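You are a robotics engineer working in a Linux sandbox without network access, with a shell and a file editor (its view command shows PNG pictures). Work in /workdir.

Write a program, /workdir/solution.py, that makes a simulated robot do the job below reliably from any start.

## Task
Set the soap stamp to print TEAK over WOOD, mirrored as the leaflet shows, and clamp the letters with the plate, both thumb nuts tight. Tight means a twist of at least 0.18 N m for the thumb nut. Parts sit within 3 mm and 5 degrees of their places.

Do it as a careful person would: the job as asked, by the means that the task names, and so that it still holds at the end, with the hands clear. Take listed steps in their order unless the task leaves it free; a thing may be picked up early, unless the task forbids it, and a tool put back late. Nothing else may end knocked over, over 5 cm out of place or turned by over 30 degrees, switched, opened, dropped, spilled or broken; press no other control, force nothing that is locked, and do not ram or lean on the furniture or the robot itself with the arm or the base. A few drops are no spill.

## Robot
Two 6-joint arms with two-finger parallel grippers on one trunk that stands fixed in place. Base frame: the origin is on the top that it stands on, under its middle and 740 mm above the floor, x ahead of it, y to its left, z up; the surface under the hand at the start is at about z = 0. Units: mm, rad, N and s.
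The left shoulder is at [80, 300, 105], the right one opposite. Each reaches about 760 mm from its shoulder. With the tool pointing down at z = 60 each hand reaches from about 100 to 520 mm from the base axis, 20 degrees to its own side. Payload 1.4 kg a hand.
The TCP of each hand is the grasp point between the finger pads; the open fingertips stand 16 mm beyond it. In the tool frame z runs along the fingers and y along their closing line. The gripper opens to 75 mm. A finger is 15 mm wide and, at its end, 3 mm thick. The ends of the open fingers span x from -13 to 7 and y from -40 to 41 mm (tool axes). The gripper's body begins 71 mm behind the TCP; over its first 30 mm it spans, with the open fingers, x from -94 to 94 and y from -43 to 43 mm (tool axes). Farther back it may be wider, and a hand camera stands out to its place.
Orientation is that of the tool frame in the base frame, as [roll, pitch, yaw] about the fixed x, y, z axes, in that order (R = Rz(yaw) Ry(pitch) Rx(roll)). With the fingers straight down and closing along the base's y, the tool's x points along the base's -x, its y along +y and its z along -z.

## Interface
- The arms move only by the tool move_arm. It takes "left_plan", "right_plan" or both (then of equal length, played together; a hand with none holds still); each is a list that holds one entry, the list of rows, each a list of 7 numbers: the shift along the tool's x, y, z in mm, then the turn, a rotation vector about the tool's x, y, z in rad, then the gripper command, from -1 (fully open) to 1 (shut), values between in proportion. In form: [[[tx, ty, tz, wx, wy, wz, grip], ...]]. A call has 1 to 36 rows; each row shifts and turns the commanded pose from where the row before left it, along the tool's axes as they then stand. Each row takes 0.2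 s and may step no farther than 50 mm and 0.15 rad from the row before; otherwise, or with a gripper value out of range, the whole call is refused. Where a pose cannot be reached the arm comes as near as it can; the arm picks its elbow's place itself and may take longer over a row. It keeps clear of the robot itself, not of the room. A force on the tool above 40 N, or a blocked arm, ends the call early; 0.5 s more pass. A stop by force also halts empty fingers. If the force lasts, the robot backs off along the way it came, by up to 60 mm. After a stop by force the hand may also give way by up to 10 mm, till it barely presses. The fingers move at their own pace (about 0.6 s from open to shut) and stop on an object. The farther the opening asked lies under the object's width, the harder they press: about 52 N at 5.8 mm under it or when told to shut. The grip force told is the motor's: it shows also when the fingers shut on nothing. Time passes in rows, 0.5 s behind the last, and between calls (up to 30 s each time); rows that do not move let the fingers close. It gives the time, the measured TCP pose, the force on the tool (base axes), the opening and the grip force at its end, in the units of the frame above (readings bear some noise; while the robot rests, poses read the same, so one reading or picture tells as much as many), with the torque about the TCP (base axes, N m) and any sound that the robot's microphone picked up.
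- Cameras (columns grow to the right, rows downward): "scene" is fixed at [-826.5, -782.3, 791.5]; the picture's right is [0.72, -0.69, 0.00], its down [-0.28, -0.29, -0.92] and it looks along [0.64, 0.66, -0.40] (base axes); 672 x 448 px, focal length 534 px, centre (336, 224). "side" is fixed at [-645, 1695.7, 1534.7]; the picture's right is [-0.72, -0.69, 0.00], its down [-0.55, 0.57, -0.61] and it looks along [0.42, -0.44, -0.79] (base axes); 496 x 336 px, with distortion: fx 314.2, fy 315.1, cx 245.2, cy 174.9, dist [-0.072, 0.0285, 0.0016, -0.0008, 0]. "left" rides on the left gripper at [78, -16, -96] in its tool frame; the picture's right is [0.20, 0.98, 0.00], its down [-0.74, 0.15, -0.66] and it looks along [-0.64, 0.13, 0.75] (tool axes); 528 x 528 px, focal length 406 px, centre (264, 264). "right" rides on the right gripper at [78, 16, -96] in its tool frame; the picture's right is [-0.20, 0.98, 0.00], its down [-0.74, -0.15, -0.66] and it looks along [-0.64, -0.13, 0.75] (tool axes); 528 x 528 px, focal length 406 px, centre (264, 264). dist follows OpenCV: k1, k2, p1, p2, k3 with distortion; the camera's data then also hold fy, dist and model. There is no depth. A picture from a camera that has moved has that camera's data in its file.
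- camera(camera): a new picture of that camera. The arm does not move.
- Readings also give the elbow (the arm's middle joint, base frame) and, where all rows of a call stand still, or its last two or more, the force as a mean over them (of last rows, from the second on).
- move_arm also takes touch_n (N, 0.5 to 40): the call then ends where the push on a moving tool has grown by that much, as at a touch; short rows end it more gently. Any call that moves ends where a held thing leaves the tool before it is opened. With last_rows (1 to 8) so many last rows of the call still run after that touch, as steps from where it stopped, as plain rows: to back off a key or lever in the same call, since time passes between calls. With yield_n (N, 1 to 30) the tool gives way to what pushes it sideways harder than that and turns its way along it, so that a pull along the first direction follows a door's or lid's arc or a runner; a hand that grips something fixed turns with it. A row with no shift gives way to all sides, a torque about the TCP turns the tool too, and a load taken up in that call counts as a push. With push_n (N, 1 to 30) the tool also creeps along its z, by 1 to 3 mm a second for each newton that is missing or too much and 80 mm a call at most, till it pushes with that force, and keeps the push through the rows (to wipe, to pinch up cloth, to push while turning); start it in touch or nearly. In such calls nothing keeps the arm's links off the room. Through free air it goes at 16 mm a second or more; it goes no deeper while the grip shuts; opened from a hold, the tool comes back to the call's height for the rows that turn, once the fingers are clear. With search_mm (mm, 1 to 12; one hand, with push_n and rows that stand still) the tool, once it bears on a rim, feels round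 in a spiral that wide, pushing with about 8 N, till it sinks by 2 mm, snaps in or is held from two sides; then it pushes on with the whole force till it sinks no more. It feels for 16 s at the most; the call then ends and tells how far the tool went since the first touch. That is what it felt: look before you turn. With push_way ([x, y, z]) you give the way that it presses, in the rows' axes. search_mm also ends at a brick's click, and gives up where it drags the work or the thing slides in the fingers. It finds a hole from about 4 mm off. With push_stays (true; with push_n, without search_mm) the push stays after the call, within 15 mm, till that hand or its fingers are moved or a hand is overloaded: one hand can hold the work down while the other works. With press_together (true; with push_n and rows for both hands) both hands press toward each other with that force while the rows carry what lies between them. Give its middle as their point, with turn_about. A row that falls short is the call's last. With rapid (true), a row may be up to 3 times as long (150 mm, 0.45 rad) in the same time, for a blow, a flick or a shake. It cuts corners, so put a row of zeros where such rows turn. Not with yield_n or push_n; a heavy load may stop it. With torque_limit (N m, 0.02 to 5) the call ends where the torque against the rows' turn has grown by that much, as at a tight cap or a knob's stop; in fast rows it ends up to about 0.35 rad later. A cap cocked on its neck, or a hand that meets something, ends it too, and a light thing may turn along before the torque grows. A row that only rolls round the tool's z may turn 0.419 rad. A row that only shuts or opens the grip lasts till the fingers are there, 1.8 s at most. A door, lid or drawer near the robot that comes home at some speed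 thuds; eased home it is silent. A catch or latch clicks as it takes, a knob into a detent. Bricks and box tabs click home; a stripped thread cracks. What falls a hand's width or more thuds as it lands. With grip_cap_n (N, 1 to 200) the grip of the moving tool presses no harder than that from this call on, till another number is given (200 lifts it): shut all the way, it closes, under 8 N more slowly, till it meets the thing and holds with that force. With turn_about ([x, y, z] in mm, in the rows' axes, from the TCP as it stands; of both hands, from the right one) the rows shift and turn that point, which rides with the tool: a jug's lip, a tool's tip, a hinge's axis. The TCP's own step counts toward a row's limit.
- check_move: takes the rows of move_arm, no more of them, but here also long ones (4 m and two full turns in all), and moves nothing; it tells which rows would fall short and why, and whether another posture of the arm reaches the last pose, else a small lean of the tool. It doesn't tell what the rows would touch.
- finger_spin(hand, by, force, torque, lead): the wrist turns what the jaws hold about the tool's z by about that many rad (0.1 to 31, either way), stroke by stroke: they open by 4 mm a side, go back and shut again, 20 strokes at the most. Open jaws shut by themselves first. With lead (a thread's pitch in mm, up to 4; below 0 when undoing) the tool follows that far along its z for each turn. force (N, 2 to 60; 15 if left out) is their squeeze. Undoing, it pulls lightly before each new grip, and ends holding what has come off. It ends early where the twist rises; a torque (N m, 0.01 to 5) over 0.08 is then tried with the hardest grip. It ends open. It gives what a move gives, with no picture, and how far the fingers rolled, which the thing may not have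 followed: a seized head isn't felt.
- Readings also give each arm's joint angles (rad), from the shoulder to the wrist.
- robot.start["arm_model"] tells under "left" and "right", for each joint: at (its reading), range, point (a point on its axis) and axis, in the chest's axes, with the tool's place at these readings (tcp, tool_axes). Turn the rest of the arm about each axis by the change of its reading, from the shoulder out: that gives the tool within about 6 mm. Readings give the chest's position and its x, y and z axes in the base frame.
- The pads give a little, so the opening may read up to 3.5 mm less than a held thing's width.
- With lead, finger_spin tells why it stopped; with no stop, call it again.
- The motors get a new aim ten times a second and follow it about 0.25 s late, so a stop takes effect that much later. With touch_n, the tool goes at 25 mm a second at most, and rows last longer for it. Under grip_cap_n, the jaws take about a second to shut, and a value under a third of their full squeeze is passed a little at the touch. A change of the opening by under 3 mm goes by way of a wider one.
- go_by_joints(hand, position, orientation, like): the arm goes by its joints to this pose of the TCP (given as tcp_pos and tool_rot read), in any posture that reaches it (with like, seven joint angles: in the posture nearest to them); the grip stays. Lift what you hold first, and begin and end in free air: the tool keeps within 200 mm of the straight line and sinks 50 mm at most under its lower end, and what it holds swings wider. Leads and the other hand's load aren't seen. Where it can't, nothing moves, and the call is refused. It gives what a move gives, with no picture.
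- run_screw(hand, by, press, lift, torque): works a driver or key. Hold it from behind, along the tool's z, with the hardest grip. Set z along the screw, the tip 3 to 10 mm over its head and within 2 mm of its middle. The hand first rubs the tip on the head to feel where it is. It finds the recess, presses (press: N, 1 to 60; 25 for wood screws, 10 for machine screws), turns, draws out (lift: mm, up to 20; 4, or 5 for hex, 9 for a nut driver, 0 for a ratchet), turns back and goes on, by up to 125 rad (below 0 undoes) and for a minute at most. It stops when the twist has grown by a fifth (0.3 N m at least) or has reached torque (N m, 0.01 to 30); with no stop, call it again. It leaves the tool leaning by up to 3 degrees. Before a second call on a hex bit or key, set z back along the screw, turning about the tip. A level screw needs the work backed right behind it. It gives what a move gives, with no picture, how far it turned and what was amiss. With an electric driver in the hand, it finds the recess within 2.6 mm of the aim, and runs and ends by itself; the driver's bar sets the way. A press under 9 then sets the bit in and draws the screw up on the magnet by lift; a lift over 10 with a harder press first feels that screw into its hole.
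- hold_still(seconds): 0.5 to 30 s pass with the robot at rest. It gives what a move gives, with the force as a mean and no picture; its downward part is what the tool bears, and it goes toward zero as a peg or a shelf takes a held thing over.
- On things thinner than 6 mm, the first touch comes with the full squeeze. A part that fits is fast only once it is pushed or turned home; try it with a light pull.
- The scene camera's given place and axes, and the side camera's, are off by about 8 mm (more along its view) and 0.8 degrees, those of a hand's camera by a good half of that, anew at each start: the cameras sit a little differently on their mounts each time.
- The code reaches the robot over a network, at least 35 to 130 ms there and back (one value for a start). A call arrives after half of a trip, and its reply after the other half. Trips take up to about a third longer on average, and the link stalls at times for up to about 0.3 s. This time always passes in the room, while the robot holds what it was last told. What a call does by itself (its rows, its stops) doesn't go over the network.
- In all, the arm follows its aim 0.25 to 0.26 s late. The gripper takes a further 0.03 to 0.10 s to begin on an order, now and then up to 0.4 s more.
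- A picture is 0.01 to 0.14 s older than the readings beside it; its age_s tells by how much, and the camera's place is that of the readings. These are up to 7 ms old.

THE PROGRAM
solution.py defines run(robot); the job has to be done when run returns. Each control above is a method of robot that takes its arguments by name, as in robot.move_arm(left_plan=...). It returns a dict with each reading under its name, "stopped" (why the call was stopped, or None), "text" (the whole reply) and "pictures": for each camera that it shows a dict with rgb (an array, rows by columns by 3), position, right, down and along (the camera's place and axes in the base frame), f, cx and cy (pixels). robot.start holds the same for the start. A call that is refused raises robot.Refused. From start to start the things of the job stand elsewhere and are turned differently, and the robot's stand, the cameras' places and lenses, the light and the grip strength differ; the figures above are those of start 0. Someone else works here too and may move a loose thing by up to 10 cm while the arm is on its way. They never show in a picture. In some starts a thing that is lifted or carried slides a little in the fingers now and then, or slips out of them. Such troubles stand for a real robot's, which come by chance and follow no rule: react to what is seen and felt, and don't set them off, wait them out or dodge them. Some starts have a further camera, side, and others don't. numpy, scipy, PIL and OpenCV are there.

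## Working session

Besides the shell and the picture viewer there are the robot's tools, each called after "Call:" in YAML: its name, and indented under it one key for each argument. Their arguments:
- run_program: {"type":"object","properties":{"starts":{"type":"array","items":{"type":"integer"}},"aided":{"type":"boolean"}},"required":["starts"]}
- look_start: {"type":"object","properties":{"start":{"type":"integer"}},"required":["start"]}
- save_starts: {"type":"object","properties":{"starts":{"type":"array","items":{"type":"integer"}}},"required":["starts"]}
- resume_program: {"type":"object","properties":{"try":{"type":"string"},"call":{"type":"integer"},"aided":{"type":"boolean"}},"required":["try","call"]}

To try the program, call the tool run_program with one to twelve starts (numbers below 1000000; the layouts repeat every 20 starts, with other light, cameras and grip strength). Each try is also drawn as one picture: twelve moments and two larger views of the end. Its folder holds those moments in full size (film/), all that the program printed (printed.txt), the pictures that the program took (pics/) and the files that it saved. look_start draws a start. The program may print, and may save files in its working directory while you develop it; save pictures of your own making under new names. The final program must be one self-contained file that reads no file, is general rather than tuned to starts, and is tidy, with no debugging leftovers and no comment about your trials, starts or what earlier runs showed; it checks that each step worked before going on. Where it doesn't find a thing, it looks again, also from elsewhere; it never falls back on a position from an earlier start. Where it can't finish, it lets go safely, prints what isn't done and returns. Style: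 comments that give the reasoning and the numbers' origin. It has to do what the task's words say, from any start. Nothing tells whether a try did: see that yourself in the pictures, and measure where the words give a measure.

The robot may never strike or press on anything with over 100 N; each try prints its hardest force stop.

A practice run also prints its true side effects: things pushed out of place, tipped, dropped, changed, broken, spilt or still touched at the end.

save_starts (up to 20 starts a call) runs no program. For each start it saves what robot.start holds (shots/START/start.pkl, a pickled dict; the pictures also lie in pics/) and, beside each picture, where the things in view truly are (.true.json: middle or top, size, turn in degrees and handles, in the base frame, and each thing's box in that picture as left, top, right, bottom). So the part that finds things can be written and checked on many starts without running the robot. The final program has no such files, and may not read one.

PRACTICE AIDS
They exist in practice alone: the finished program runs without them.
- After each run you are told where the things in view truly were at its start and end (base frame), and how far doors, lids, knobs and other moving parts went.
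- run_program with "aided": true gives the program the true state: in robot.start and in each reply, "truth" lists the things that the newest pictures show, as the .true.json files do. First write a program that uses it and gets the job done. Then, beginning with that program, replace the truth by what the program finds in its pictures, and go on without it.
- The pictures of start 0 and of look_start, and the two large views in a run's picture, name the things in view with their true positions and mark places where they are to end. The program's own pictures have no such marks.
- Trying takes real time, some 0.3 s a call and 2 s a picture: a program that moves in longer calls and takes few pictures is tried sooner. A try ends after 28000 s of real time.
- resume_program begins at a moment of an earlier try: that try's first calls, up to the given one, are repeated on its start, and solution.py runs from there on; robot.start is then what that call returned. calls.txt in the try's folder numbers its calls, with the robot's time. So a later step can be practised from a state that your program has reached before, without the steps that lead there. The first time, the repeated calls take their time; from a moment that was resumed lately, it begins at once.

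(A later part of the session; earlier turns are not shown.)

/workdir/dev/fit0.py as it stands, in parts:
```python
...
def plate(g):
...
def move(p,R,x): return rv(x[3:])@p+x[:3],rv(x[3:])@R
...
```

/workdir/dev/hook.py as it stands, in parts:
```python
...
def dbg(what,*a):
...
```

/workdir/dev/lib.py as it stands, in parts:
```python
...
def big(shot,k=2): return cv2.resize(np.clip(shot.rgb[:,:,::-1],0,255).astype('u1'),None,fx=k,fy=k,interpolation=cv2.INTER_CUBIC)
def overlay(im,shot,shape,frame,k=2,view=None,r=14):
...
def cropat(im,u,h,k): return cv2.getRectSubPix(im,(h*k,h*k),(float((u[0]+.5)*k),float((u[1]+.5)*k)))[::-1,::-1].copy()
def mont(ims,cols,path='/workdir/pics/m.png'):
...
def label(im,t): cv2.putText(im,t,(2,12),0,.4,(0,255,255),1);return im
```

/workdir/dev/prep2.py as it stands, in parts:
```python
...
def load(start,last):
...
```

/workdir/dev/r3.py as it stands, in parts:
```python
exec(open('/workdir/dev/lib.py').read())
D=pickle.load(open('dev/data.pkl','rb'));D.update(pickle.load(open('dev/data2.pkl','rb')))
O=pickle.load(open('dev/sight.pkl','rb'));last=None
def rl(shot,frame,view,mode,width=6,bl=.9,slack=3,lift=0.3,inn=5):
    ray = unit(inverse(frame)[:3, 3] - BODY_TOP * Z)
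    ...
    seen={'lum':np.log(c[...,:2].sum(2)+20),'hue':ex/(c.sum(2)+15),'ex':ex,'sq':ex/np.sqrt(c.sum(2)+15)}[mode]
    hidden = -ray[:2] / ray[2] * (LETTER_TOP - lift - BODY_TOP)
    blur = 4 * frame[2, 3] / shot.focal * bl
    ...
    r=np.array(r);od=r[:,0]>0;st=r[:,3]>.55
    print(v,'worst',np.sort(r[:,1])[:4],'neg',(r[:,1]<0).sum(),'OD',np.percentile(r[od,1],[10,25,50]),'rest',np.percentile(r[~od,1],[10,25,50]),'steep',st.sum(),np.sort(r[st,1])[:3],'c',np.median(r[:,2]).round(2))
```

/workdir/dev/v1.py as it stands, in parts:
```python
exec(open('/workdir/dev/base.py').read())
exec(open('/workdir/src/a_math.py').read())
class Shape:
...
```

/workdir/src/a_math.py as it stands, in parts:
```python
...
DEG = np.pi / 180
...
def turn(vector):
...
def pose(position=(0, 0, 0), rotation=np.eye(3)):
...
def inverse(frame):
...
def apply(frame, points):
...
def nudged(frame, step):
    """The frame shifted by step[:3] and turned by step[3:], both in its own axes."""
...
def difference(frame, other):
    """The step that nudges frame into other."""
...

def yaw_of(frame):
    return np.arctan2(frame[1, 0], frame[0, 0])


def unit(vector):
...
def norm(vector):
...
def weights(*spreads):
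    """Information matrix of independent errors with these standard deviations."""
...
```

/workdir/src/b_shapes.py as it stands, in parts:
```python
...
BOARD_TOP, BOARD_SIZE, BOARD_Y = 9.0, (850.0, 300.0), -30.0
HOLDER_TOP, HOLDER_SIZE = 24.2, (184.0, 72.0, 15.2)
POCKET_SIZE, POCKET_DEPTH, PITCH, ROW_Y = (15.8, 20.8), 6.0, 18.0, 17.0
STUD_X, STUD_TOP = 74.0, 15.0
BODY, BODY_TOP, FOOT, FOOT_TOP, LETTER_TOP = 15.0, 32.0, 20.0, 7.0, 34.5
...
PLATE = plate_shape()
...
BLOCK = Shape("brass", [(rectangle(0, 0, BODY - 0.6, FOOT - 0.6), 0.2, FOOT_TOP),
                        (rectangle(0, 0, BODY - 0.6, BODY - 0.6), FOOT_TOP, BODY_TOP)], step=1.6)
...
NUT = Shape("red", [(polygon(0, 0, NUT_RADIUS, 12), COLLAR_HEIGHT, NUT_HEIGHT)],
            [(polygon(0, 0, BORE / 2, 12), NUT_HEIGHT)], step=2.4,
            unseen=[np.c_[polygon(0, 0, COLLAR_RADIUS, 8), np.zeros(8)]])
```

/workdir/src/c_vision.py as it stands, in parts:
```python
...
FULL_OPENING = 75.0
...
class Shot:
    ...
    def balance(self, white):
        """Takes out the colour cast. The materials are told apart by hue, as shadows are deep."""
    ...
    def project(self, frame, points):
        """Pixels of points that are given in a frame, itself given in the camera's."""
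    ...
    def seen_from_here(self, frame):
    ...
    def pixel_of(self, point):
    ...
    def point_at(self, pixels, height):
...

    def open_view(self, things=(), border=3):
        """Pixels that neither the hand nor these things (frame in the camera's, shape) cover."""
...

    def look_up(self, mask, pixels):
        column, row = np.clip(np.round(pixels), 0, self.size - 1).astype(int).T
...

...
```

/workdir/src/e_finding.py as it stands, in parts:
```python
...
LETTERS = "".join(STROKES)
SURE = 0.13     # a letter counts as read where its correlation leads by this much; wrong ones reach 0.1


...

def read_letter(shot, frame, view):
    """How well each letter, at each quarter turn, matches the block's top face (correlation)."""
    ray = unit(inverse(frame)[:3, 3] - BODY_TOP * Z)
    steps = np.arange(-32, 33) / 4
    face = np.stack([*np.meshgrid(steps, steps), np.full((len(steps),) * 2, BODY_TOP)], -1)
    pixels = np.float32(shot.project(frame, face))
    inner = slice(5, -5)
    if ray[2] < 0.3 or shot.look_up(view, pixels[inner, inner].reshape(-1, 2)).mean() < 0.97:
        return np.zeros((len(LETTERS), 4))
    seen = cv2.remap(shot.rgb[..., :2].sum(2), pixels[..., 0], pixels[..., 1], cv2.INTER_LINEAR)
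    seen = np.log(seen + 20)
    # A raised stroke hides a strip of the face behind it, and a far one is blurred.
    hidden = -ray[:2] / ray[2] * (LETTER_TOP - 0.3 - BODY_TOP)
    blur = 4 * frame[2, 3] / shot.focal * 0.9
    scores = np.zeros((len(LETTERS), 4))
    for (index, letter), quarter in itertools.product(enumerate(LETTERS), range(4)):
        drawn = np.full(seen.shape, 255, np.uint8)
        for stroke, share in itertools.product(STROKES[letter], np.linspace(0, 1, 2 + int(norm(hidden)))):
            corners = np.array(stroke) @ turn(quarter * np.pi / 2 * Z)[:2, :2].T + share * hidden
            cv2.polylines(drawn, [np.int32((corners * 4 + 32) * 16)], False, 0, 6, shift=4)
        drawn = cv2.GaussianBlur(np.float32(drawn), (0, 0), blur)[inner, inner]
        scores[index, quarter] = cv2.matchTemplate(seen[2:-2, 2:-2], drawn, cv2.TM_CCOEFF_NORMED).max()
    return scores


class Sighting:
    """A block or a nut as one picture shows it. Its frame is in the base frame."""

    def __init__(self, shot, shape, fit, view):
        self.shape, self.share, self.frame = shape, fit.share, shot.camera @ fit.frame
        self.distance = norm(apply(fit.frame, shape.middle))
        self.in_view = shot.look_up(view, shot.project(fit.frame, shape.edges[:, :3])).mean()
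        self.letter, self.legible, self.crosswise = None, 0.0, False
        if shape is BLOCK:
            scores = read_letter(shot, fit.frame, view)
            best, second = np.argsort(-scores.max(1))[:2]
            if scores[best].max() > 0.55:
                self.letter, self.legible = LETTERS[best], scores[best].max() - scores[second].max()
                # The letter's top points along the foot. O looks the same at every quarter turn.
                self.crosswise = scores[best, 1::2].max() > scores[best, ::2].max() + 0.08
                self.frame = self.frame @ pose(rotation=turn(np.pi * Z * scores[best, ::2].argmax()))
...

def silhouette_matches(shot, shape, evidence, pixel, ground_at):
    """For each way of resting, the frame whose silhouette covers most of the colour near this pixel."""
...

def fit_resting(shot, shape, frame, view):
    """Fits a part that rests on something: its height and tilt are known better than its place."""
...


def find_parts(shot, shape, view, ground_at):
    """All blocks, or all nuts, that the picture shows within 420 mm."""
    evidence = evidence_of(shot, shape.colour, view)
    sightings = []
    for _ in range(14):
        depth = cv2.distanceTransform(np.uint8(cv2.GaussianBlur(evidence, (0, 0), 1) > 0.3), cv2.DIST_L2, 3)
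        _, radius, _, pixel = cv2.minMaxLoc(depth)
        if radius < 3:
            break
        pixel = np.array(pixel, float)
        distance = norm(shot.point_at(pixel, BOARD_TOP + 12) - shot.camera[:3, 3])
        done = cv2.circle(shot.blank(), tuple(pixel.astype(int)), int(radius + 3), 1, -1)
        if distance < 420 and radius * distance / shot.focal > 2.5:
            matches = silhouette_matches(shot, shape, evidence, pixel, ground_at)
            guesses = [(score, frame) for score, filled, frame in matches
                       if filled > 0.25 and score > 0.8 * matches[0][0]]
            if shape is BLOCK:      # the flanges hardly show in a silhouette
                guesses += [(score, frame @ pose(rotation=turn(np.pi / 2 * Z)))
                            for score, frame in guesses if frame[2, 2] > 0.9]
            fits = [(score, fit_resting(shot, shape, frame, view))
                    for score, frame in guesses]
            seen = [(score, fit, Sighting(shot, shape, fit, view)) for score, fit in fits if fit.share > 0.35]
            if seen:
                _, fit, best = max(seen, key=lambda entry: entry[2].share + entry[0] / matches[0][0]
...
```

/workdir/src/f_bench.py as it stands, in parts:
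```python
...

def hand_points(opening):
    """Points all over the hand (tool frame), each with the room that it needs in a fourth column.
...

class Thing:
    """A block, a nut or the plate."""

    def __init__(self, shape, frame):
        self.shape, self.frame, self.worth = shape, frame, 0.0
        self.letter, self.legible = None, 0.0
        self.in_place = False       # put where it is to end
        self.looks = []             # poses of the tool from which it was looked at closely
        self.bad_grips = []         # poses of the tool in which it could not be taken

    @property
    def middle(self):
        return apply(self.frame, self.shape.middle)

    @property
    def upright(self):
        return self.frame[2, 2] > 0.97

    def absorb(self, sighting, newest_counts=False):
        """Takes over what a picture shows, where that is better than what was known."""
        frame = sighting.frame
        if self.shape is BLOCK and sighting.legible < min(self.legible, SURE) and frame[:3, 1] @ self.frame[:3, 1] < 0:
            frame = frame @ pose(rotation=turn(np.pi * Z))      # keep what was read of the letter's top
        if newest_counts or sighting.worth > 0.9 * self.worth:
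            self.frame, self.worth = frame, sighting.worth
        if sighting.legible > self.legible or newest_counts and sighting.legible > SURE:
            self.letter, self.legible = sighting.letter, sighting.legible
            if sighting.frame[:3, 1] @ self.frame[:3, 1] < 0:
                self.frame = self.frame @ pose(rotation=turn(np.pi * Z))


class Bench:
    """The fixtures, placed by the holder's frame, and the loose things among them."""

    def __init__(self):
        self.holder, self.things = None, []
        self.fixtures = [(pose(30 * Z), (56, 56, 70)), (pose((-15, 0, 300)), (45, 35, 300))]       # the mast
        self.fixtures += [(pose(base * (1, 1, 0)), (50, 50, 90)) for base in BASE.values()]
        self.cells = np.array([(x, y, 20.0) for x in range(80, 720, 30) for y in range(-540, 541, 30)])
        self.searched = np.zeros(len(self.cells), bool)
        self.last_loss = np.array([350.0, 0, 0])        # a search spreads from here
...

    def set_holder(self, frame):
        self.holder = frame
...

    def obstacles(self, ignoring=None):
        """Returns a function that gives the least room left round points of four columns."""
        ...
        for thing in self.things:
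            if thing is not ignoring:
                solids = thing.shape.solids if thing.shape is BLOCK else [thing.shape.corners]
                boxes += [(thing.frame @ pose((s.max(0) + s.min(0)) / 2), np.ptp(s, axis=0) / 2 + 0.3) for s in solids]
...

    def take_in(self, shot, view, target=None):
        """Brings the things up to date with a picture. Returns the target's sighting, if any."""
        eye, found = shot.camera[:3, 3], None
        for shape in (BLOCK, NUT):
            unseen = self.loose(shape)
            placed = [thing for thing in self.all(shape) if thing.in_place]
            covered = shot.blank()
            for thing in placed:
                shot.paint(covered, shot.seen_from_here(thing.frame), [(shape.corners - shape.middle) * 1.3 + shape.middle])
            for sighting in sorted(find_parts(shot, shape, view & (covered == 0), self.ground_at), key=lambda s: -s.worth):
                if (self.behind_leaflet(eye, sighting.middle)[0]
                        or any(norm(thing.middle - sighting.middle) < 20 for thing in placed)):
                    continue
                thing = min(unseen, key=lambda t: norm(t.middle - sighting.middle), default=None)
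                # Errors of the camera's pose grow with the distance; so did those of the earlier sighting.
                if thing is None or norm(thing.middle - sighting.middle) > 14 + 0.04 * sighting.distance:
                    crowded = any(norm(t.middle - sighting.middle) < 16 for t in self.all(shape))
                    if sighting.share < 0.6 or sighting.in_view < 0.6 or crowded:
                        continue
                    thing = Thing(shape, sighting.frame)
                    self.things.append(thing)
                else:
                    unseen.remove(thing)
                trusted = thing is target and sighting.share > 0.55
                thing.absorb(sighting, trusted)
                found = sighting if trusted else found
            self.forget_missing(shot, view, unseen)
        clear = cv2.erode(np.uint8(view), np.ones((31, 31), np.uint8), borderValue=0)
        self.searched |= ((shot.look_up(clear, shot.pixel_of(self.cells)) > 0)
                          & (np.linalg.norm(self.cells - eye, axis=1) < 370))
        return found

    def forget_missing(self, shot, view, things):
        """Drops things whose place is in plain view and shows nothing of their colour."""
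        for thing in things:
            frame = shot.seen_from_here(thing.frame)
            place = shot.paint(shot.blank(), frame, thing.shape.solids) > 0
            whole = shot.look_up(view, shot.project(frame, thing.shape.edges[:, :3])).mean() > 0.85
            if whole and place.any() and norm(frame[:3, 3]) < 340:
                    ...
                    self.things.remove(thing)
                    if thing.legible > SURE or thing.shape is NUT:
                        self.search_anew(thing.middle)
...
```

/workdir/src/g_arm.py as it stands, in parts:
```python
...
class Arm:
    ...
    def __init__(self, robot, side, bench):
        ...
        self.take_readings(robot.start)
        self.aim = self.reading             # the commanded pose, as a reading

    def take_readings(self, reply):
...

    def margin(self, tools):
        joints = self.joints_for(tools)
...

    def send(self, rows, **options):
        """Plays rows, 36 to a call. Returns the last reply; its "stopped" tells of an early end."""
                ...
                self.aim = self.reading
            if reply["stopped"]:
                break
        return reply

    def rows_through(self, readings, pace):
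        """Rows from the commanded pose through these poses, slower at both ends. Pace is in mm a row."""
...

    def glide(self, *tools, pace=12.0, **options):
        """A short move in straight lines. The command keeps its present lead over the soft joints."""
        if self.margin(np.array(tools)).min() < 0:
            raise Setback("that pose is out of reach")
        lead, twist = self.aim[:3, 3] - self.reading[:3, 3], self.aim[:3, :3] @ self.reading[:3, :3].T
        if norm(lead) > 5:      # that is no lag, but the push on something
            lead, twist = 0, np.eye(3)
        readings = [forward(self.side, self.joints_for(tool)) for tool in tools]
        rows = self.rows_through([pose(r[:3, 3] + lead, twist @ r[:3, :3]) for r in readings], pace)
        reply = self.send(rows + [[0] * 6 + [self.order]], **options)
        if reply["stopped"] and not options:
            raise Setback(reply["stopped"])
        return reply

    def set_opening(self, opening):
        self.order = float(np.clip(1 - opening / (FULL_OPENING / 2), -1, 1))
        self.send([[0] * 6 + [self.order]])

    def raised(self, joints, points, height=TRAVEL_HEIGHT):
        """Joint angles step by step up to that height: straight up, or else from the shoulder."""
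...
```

```bash
cd /workdir && python3 - <<'E'
s=open('dev/r3.py').read()
s=s.replace("lift=0.3,inn=5)","lift=0.3,inn=5,clip=100,kb=0)")
s=s.replace("    hidden = -ray","    seen=np.log(np.maximum(c[...,:2].sum(2)-kb*c[...,2],0)+20);seen=np.minimum(seen,np.percentile(seen[7:-7,7:-7],clip))\n    hidden = -ray")
i=s.index('V=[');j=s.index('\n',i)
s=s[:i]+"V=[dict(mode='lum',**k) for k in [dict(clip=85),dict(clip=70),dict(clip=85,kb=.5),dict(clip=85,kb=1),dict(clip=85,inn=7),dict(clip=85,inn=8),dict(clip=85,inn=7,slack=5),dict(clip=85,inn=7,width=8),dict(clip=85,inn=7,width=4),dict(clip=85,inn=7,bl=.6),dict(clip=85,inn=7,lift=.8),dict(clip=85,inn=7,kb=.5)]]"+s[j:]
s=s.replace("print(v,","print({k:x for k,x in v.items() if k!='mode'},")
open('dev/r3.py','w').write(s)
E
time python3 dev/r3.py
```

```text
{'clip': 85} worst [-0.5  -0.44 -0.41 -0.38] neg 22 OD [-0.07  0.2   0.37] rest [0.19 0.79 1.27] steep 236 [-0.5  -0.41 -0.35] c 0.91
{'clip': 70} worst [-0.46 -0.36 -0.34 -0.33] neg 23 OD [-0.08  0.19  0.36] rest [0.13 0.63 1.25] steep 236 [-0.46 -0.34 -0.3 ] c 0.9
{'clip': 85, 'kb': 0.5} worst [-0.77 -0.5  -0.45 -0.4 ] neg 22 OD [-0.08  0.21  0.4 ] rest [0.24 0.83 1.25] steep 236 [-0.5  -0.4  -0.29] c 0.91
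{'clip': 85, 'kb': 1} worst [-1.26 -0.49 -0.48 -0.45] neg 22 OD [-0.08  0.26  0.4 ] rest [0.15 0.75 1.18] steep 236 [-0.49 -0.4  -0.39] c 0.92
{'clip': 85, 'inn': 7} worst [-0.57 -0.51 -0.43 -0.38] neg 24 OD [-0.07  0.21  0.36] rest [0.14 0.81 1.31] steep 236 [-0.57 -0.43 -0.35] c 0.91
{'clip': 85, 'inn': 8} worst [-0.6  -0.53 -0.48 -0.45] neg 24 OD [-0.05  0.2   0.38] rest [0.16 0.8  1.3 ] steep 236 [-0.6  -0.45 -0.44] c 0.91
{'clip': 85, 'inn': 7, 'slack': 5} worst [-0.6  -0.6  -0.59 -0.5 ] neg 20 OD [-0.04  0.19  0.38] rest [0.24 0.79 1.24] steep 235 [-0.6  -0.6  -0.33] c 0.91
{'clip': 85, 'inn': 7, 'width': 8} worst [-0.48 -0.42 -0.41 -0.36] neg 26 OD [-0.11  0.14  0.31] rest [0.15 0.65 1.16] steep 236 [-0.41 -0.28 -0.26] c 0.88
{'clip': 85, 'inn': 7, 'width': 4} worst [-0.71 -0.63 -0.56 -0.45] neg 24 OD [-0.09  0.19  0.35] rest [0.22 0.87 1.4 ] steep 236 [-0.71 -0.63 -0.45] c 0.92
{'clip': 85, 'inn': 7, 'bl': 0.6} worst [-0.51 -0.47 -0.44 -0.39] neg 24 OD [-0.08  0.15  0.34] rest [0.15 0.73 1.23] steep 236 [-0.51 -0.39 -0.38] c 0.89
{'clip': 85, 'inn': 7, 'lift': 0.8} worst [-0.63 -0.6  -0.53 -0.51] neg 22 OD [-0.06  0.16  0.37] rest [0.17 0.84 1.31] steep 236 [-0.6  -0.53 -0.51] c 0.91
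{'clip': 85, 'inn': 7, 'kb': 0.5} worst [-0.97 -0.58 -0.52 -0.5 ] neg 22 OD [-0.07  0.2   0.4 ] rest [0.19 0.86 1.28] steep 236 [-0.58 -0.5  -0.42] c 0.92
real	0m56.334s
user	0m56.036s
sys	0m0.331s
```

```bash
cd /workdir && cat > dev/r4.py <<'E'
exec(open('/workdir/dev/lib.py').read())
D=pickle.load(open('dev/data.pkl','rb'));D.update(pickle.load(open('dev/data2.pkl','rb')))
O=pickle.load(open('dev/sight.pkl','rb'));ims=[];last=None;AV={L:[] for L in LETTERS}
for o in O:
    s=D[o['run']][o['i']]
    if s is not last:
        if last is not None: del last.rgb
        s.balance(s.white);view=s.open_view();last=s
    t=o['t']
    F=s.camera@o['frame'];dy=(t['yaw']-yaw_of(F)/DEG)%360;q=int(round(dy/90))%4
    if t['tilt']>5 or F[2,2]<.9: continue
    sc=read_letter(s,o['frame'],view)
    if sc.max()==0: continue
    L=t['name'][7].upper();li=LETTERS.index(L);ll=-np.log(1-np.clip(sc,0,.95)**2)
    same=np.zeros(sc.shape,bool);same[li,q]=True
    if L in'NI': same[li,(q+2)%4]=True
    if L=='O': same[li]=True
    m=ll[same].max()-ll[~same].max()
    st=np.arange(-60,60)/6;T=o['frame']@pose(rotation=turn(q*np.pi/2*Z));ray=unit(inverse(T)[:3,3]-32*Z)
    px=np.float32(s.project(T,np.stack([*np.meshgrid(st,-st),np.full((120,120),34.)],-1)));f=cv2.remap(s.rgb,px[...,0],px[...,1],cv2.INTER_CUBIC)
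    f=np.uint8(np.clip(f[...,::-1]/np.percentile(f,95)*230,0,255)).copy()
    if m>.3 and ray[2]>.7 and o['d']<300: AV[L].append(f.copy())
    if m<0.05:
        ims.append(label(f,f"{L} {m:.2f} z{ray[2]:.2f} q{q%2}"));ims.append(label(cropat(overlay(big(s,2),s,BLOCK,o['frame'],2,view),s.project(o['frame'],BLOCK.middle),60,2),'%.2f %.0f'%(o['share'],o['d'])))
av=[]
for L in LETTERS:
    a=np.uint8(np.mean(AV[L],0))
    for st in STROKES[L]: cv2.polylines(a,[np.int32((np.array(st)*(6,-6)+60)*16)],False,(0,0,255),1,cv2.LINE_AA,4)
    av.append(label(a,f'{L} {len(AV[L])}'))
mont(av+[av[0]*0]*2+ims[:60],12)
E
time python3 dev/r4.py
```

```text
real	0m7.352s
user	0m7.148s
sys	0m0.381s
```

View /workdir/pics/m.png

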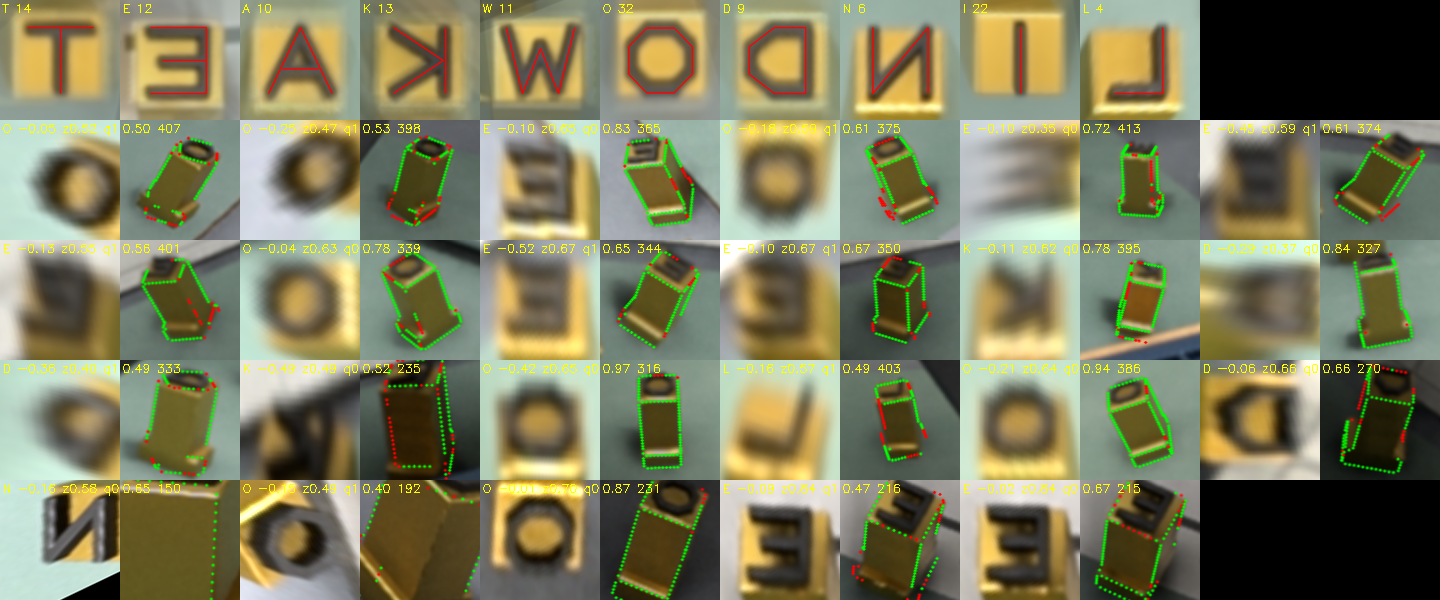

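```bash
cd /workdir && python3 dev/ov.py 007_start1 27 28 29 283 293 294 302 314 crop=280,260,780,760 g=0.6 w=370 cols=4
```

```text
(no output)
```

View /workdir/pics/m.png

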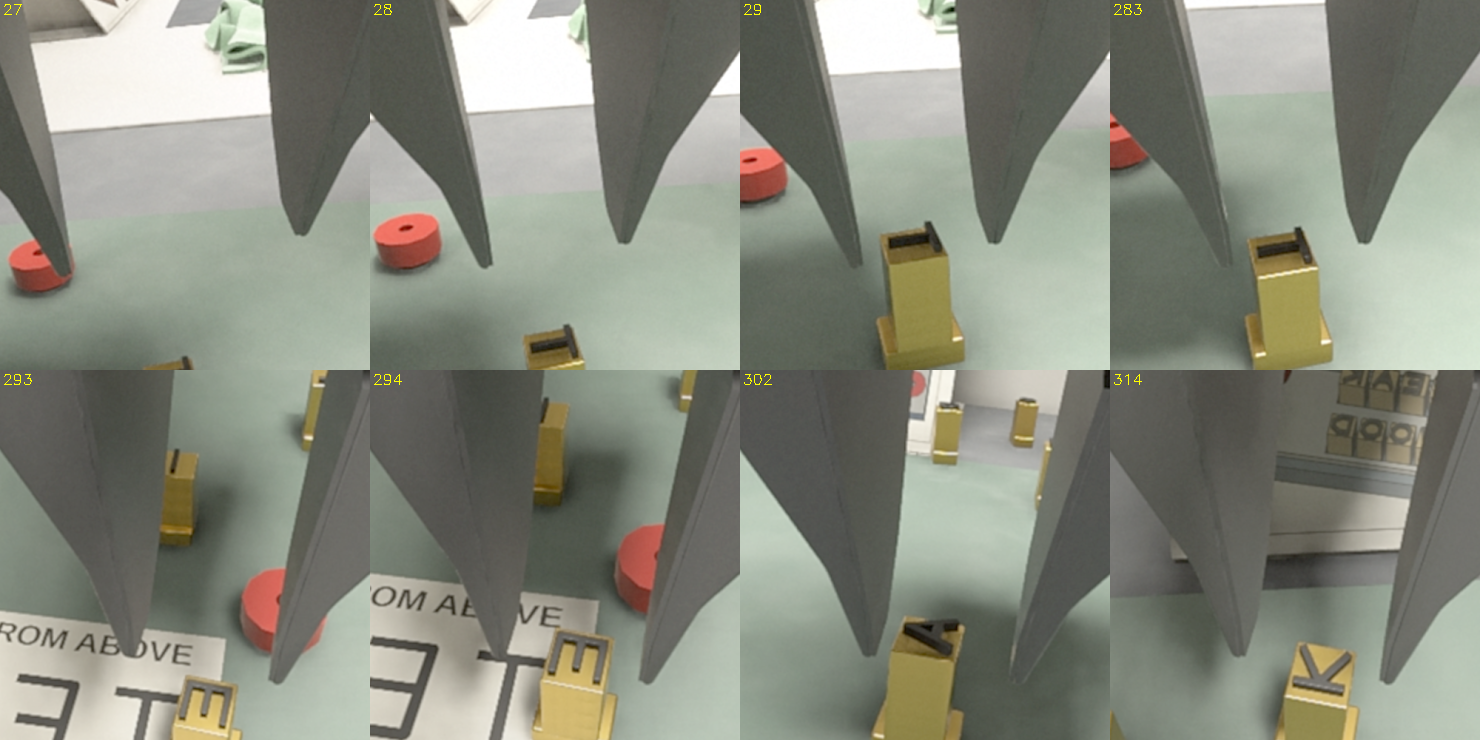

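```bash
cd /workdir && python3 - <<'E'
import re
def sub(path,old,new,count=1):
    s=open(path).read();assert old in s,(path,old[:60]);open(path,'w').write(s.replace(old,new,count))
def between(path,a,b,new):
    s=open(path).read();i=s.index(a);j=s.index(b,i) if b else len(s);open(path,'w').write(s[:i]+new+s[j:])
open('dev/ed.py','w').write('''def sub(path,old,new,count=1):
    s=open(path).read();assert old in s,(path,old[:60]);open(path,'w').write(s.replace(old,new,count))
def between(path,a,b,new):
    s=open(path).read();i=s.index(a);j=s.index(b,i) if b else len(s);open(path,'w').write(s[:i]+new+s[j:])
''')
sub('src/b_shapes.py','(15.8, 20.8), 6.0, 18.0','(15.8, 20.8), 7.0, 18.0')
sub('src/a_math.py','''def yaw_of(''','''def spun(frame, angle):
    return frame @ pose(rotation=turn(angle * Z))


def ramp(value, low, high):
    """0 at low, 1 at high and beyond."""
    return np.clip((value - low) / (high - low), 0, 1)


def yaw_of(''')
p='src/e_finding.py'
sub(p,'''SURE = 0.13     # a letter counts as read where its correlation leads by this much; wrong ones reach 0.1
''','''# A letter counts as read where its votes lead by this much. One good view gives an O a lead of
# about 0.4 over a D, and the other letters over 1.
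SURE = 0.4
''')
between(p,'def read_letter','def silhouette_matches','''def read_letter(shot, frame, view):
    """How well each letter, at each quarter turn, matches the block's top face (correlation)."""
    ray = unit(inverse(frame)[:3, 3] - BODY_TOP * Z)
    steps = np.arange(-32, 33) / 4
    face = np.stack([*np.meshgrid(steps, steps), np.full((len(steps),) * 2, BODY_TOP)], -1)
    pixels = np.float32(shot.project(frame, face))
    inner = slice(6, -6)
    scores = np.zeros((len(LETTERS), 4))
    if ray[2] < 0.3 or shot.look_up(view, pixels[inner, inner].reshape(-1, 2)).mean() < 0.97:
        return scores
    seen = cv2.remap(shot.rgb[..., :2].sum(2), pixels[..., 0], pixels[..., 1], cv2.INTER_LINEAR)
    seen = np.log(np.minimum(seen, np.float32(np.percentile(seen[inner, inner], 85))) + 20)     # without glints
    # A raised stroke hides a strip of the face behind it, and a far one is blurred.
    hidden = -ray[:2] / ray[2] * (LETTER_TOP - 0.3 - BODY_TOP)
    blur = 4 * frame[2, 3] / shot.focal * 0.9
    for (index, letter), quarter in itertools.product(enumerate(LETTERS), range(4)):
        drawn = np.full(seen.shape, 255, np.uint8)
        for stroke, share in itertools.product(STROKES[letter], np.linspace(0, 1, 2 + int(norm(hidden)))):
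            corners = np.array(stroke) @ turn(quarter * np.pi / 2 * Z)[:2, :2].T + share * hidden
            cv2.polylines(drawn, [np.int32((corners * 4 + 32) * 16)], False, 0, 6, shift=4)
        drawn = cv2.GaussianBlur(np.float32(drawn), (0, 0), blur)[inner, inner]
        scores[index, quarter] = cv2.matchTemplate(seen, drawn, cv2.TM_CCOEFF_NORMED).max()
    return np.clip(scores, 0, 0.95)


class Sighting:
    """A part as one picture shows it. Its frame is in the base frame."""

    def __init__(self, shot, shape, fit, view):
        self.shape, self.share, self.frame = shape, fit.share, shot.camera @ fit.frame
        self.middle = apply(self.frame, shape.middle)
        self.distance = norm(self.middle - shot.camera[:3, 3])
        self.in_view = shot.look_up(view, shot.project(fit.frame, shape.edges[:, :3])).mean()
        self.votes, self.merit = np.zeros((len(LETTERS), 4)), fit.share
        if shape is BLOCK:
            scores = read_letter(shot, fit.frame, view)
            # Log-likelihoods. Far, slanting and badly fitted faces are misread, so they count less.
            steepness = unit(inverse(fit.frame)[:3, 3] - BODY_TOP * Z)[2]
            self.votes = -np.log(1 - scores ** 2) * (
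                ramp(steepness, 0.35, 0.7) * ramp(self.distance, 420, 270) * ramp(fit.share, 0.35, 0.7))
            # A letter's top points along the foot.
            crosswise = scores[:, 1::2].max() > max(0.6, scores[:, ::2].max() + 0.08)
            self.merit += 0.25 * max(0, scores[:, ::2].max() - 0.5) - 0.3 * crosswise
        self.worth = self.merit * self.in_view ** 2 / self.distance


def sight(shot, shape, frame, view):
    """Fits a part that rests near this frame: its height and tilt are known better than its place."""
    tilt_spread = 0.15 if shape is NUT and frame[2, 2] < 0.99 else 0.03
    sightings = []
    # The flanges hardly show in a silhouette, so a standing block is tried both ways.
    for guess in [frame] + [spun(frame, np.pi / 2)] * int(shape is BLOCK and frame[2, 2] > 0.9):
        to_base = np.kron(np.eye(2), guess[:3, :3])
        trust = to_base.T @ weights(5, 5, 2.5, tilt_spread, tilt_spread, 0.15) @ to_base
        guess = shot.seen_from_here(guess)
        fit = fit_shape(shot, shape, guess, trust, 8 if guess[2, 3] > 200 else 14, view, restarts=2)
        sightings.append(Sighting(shot, shape, fit, view))
    best = max(sightings, key=lambda sighting: sighting.merit)
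    best.votes[:, ::2] += 3 * (best.share - min(s.share for s in sightings)) * ramp(best.distance, 420, 270)
    return best


''')
between(p,'def fit_resting',None,'''def find_parts(shot, shape, view, ground_at):
    """All blocks, or all nuts, that the picture shows within 420 mm."""
    evidence = evidence_of(shot, shape.colour, view)
    sightings = []
    for _ in range(14):
        depth = cv2.distanceTransform(np.uint8(cv2.GaussianBlur(evidence, (0, 0), 1) > 0.3), cv2.DIST_L2, 3)
        _, radius, _, pixel = cv2.minMaxLoc(depth)
        if radius < 3:
            break
        pixel = np.array(pixel, float)
        distance = norm(shot.point_at(pixel, BOARD_TOP + 12) - shot.camera[:3, 3])
        done = cv2.circle(shot.blank(), tuple(pixel.astype(int)), int(radius + 3), 1, -1)
        if distance < 420 and radius * distance / shot.focal > 2.5:
            matches = silhouette_matches(shot, shape, evidence, pixel, ground_at)
            seen = [(score / matches[0][0], sight(shot, shape, frame, view)) for score, filled, frame in matches
                    if filled > 0.25 and score > 0.8 * matches[0][0]]
            seen = [(score + s.merit + 0.15 * (s.frame[2, 2] > 0.98), s) for score, s in seen if s.share > 0.35]
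            if seen:
                sightings.append(max(seen, key=lambda entry: entry[0])[1])
                done |= shot.cover([(shot.seen_from_here(sightings[-1].frame), shape)], 5)
        evidence[done > 0] = np.minimum(evidence[done > 0], 0)
    return sightings
''')
p='src/c_vision.py'
between(p,'    def open_view','    def look_up','''    def cover(self, things, border):
        """Mask of these things (frame in the camera's, shape), widened by a border in pixels."""
        mask = self.blank()
        for frame, shape in things:
            self.paint(mask, frame, shape.solids)
        return cv2.dilate(mask, np.ones((border, border), np.uint8))

    def open_view(self, things=(), border=3):
        """Pixels that neither the hand nor these things cover."""
        mask = self.finger_mask() | self.cover(things, border)
        self.paint(mask, self.hand, [np.array(list(itertools.product((-50, 9), (-70, 70), (-56, -110))), float)])
        mask[:2] = mask[-2:] = mask[:, :2] = mask[:, -2:] = 1
        return cv2.dilate(mask, np.ones((5, 5), np.uint8)) == 0

''')
p='src/f_bench.py'
between(p,'class Thing:','class Bench:','''class Thing:
    """A block, a nut or the plate."""

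    def __init__(self, shape, frame):
        self.shape, self.frame, self.worth = shape, frame, 0.0
        self.votes = np.zeros((len(LETTERS), 4))        # for each letter at each quarter turn of the frame
        self.in_place = False       # put where it is to end
        self.looks = []             # poses of the tool from which it was looked at closely
        self.bad_grips = []         # arms and poses of the tool with which it could not be taken

    @property
    def middle(self):
        return apply(self.frame, self.shape.middle)

    @property
    def upright(self):
        return self.frame[2, 2] > 0.97

    @property
    def letter(self):
        return LETTERS[self.votes.max(1).argmax()] if self.votes.any() else None

    @property
    def lead(self):
        """By how much its letter, this way round, leads all other readings."""
        rivals = self.votes.copy()
        rivals[self.votes.max(1).argmax(), ::2 if self.letter in ("O", "N", "I") else 4] = 0
        return self.votes.max() - rivals.max()

    @property
    def known(self):
        return self.shape is not BLOCK or self.lead > SURE

    def absorb(self, sighting, newest_counts=False):
        """Takes over what a picture shows, where that is better than what was known."""
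        count = {BLOCK: 4, NUT: 12, PLATE: 2}[self.shape]
        twins = [spun(sighting.frame, 2 * np.pi * i / count) for i in range(count)]
        steps = int(np.argmin([norm(difference(self.frame, twin)[3:]) for twin in twins]))
        alike = norm(difference(self.frame, twins[steps])[3:]) < 0.5
        if newest_counts or sighting.worth > 0.9 * self.worth:
            self.frame, self.worth = twins[steps], sighting.worth
            self.votes *= alike
        elif not alike:
            return
        if self.shape is BLOCK:
            # Older votes fade, so that good views can overrule them.
            self.votes = self.votes * (1 - 0.1 * min(sighting.votes.max(), 2)) + np.roll(sighting.votes, -steps, 1)
            best = self.votes[self.votes.max(1).argmax()]
            quarter = int((best[:2] + best[2:] if self.letter in ("O", "N", "I") else best).argmax())
            self.frame, self.votes = spun(self.frame, quarter * np.pi / 2), np.roll(self.votes, -quarter, 1)


''')
sub(p,"rivals[self.votes.max(1).argmax(), ::2 if self.letter in (\"O\", \"N\", \"I\") else 4] = 0\n        return self.votes.max() - rivals.max()","rivals[self.votes.max(1).argmax(), ::2 if self.symmetric else 4] = 0\n        return self.votes.max() - rivals.max()")
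sub(p,'''(best[:2] + best[2:] if self.letter in ("O", "N", "I") else best)''','''(best[:2] + best[2:] if self.symmetric else best)''')
sub(p,'''    @property
    def lead(self):''','''    @property
    def symmetric(self):
        return self.letter in ("O", "N", "I")

    @property
    def lead(self):''')
between(p,'        self.cells = np.array','    def set_holder','''        # The places to search: all within the arms' reach.
        self.cells = np.array([(x, y, 20.0) for x in range(80, 720, 30) for y in range(-540, 541, 30)
                               if np.hypot(x - 60, abs(y) - 300) < 680])
        self.searched = np.zeros(len(self.cells), bool)
        self.last_loss = np.array([350.0, 0, 0])        # a search spreads from here

    def search_anew(self, around=None):
        room = self.obstacles(fixtures_only=True)
        self.searched = np.array([room(np.r_[cell + 20 * Z, 0][None]) < 8 for cell in self.cells])
        self.last_loss = self.last_loss if around is None else around
        for thing in self.things:
            thing.looks = thing.looks[-1:]

''')
sub(p,'def obstacles(self, ignoring=None):','def obstacles(self, ignoring=None, fixtures_only=False):')
sub(p,"            if thing is not ignoring:\n","            if thing is not ignoring and not fixtures_only:\n")
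between(p,'    def take_in','    def forget_missing','''    def take_in(self, shot, view, target=None):
        """Brings the things up to date with a picture. Returns whether it shows the target."""
        eye, found = shot.camera[:3, 3], False
        for shape in (BLOCK, NUT):
            unseen = self.loose(shape)
            settled = [thing for thing in self.all(shape) if thing.in_place]
            if target in unseen:
                sighting = sight(shot, shape, target.frame, view)
                found = sighting.share > 0.7 and sighting.in_view > 0.5
                if found:
                    target.absorb(sighting, True)
                    unseen.remove(target)
                    settled.append(target)
            rest = view & (shot.cover([(shot.seen_from_here(thing.frame), shape) for thing in settled], 13) == 0)
            for sighting in sorted(find_parts(shot, shape, rest, self.ground_at), key=lambda s: -s.worth):
                if (self.behind_leaflet(eye, sighting.middle)[0]
                        or any(norm(thing.middle - sighting.middle) < 15 for thing in settled)):
                    continue
                thing = min(unseen, key=lambda t: norm(t.middle - sighting.middle), default=None)
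                # Errors of the camera's pose grow with the distance; so did those of the earlier sighting.
                if thing is None or norm(thing.middle - sighting.middle) > 14 + 0.04 * sighting.distance:
                    crowded = any(norm(t.middle - sighting.middle) < 16 for t in self.all(shape))
                    if sighting.merit < 0.6 or sighting.in_view < 0.6 or crowded:
                        continue
                    thing = Thing(shape, sighting.frame)
                    self.things.append(thing)
                else:
                    unseen.remove(thing)
                trusted = thing is target and sighting.share > 0.5
                thing.absorb(sighting, trusted)
                found |= trusted
            self.forget_missing(shot, view, unseen)
        clear = cv2.erode(np.uint8(view), np.ones((31, 31), np.uint8), borderValue=0)
        self.searched |= ((shot.look_up(clear, shot.pixel_of(self.cells)) > 0) & ~self.behind_leaflet(eye, self.cells)
                          & (np.linalg.norm(self.cells - eye, axis=1) < SEARCH_RANGE))
        return found

''')
sub(p,"if thing.legible > SURE or thing.shape is NUT:","if thing.known:")
sub(p,"def hand_points(","SEARCH_RANGE = 370.0        # mm from the camera, within which no part is overlooked\n\n\ndef hand_points(")

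p='src/g_arm.py'
between(p,'    def send(','    def rows_through','''    def send(self, rows, pressing=False, **options):
        """Plays rows, 36 to a call. Returns the last reply; its "stopped" tells of an early end."""
        for start in range(0, len(rows), 36):
            part = [[float(value) for value in row] for row in rows[start:start + 36]]
            reply = self.robot.move_arm(**{self.side + "_plan": [part]}, **options)
            self.take_readings(reply)
            way = [self.aim]
            for row in part:
                way += [nudged(way[-1], np.array(row[:6]) * share) for share in np.linspace(0, 1, 9)[1:]]
            if reply["stopped"]:    # the command stays on the rows' line, as far as the tool got
                self.aim = min(way, key=lambda there: norm(difference(there, self.reading) * (1, 1, 1, 300, 300, 300)))
                break
            self.aim = way[-1]
        # The soft joints come to rest about 1 mm off at random, and more with a load. So the aim
        # is drawn only part of the way to where they rest, unless the arm has found its own way.
        lag = difference(self.aim, self.reading)
        dbg("lag", self, lag, reply)  #DBG
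        self.astray = norm(lag[:3]) > 14 or norm(lag[3:]) > 0.07
        self.aim = nudged(self.aim, lag * (1 if self.astray else 0 if pressing else 0.4))
        return reply

''')
between(p,'    def glide(','    def raised','''    def glide(self, *tools, pace=12.0, **options):
        """A short move in straight lines. Returns whether it ended at a touch."""
        if self.margin(np.array(tools)).min() < 0:
            raise Setback("that pose is out of reach")
        rows = self.rows_through([forward(self.side, self.joints_for(tool)) for tool in tools], pace)
        stopped = self.send(rows + [[0] * 6 + [self.order]], **options)["stopped"]
        if stopped and ("touch_n" not in options or self.dropped):
            raise Setback(stopped)
        return bool(stopped)

    def order_opening(self, opening):
        """The fingers go to that opening during the next move."""
        self.order = float(np.clip(1 - opening / (FULL_OPENING / 2), -1, 1))

    def set_opening(self, opening):
        self.order_opening(opening)
        self.send([[0] * 6 + [self.order]], pressing=True)

''')
sub(p,'''        if reply["stopped"]:
            raise Setback(reply["stopped"])

    def facing''','''        if reply["stopped"] or self.astray:
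            raise Setback(reply["stopped"] or "the arm does not get there")

    def facing''')
sub(p,'''        self.aim = self.reading             # the commanded pose, as a reading
''','''        self.aim = self.reading             # the reading that the present command should give
        self.astray = False                 # whether the last move ended far from its aim
        self.clear = None                   # the pixels that the open hand leaves well free
''')
sub(p,'''    def margin(self, tools):''','''    @property
    def load(self):
        """The frame of the thing in the hand."""
        return self.tool @ inverse(self.grip)

    @property
    def dropped(self):
        return self.held is not None and self.width < 6

    def margin(self, tools):''')
E
grep -n "way += \[nudged" -B3 -A3 src/g_arm.py
```

```text
89-            self.take_readings(reply)
90-            way = [self.aim]
91-            for row in part:
92:                way += [nudged(way[-1], np.array(row[:6]) * share) for share in np.linspace(0, 1, 9)[1:]]
93-            if reply["stopped"]:    # the command stays on the rows' line, as far as the tool got
94-                self.aim = min(way, key=lambda there: norm(difference(there, self.reading) * (1, 1, 1, 300, 300, 300)))
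95-                break
```

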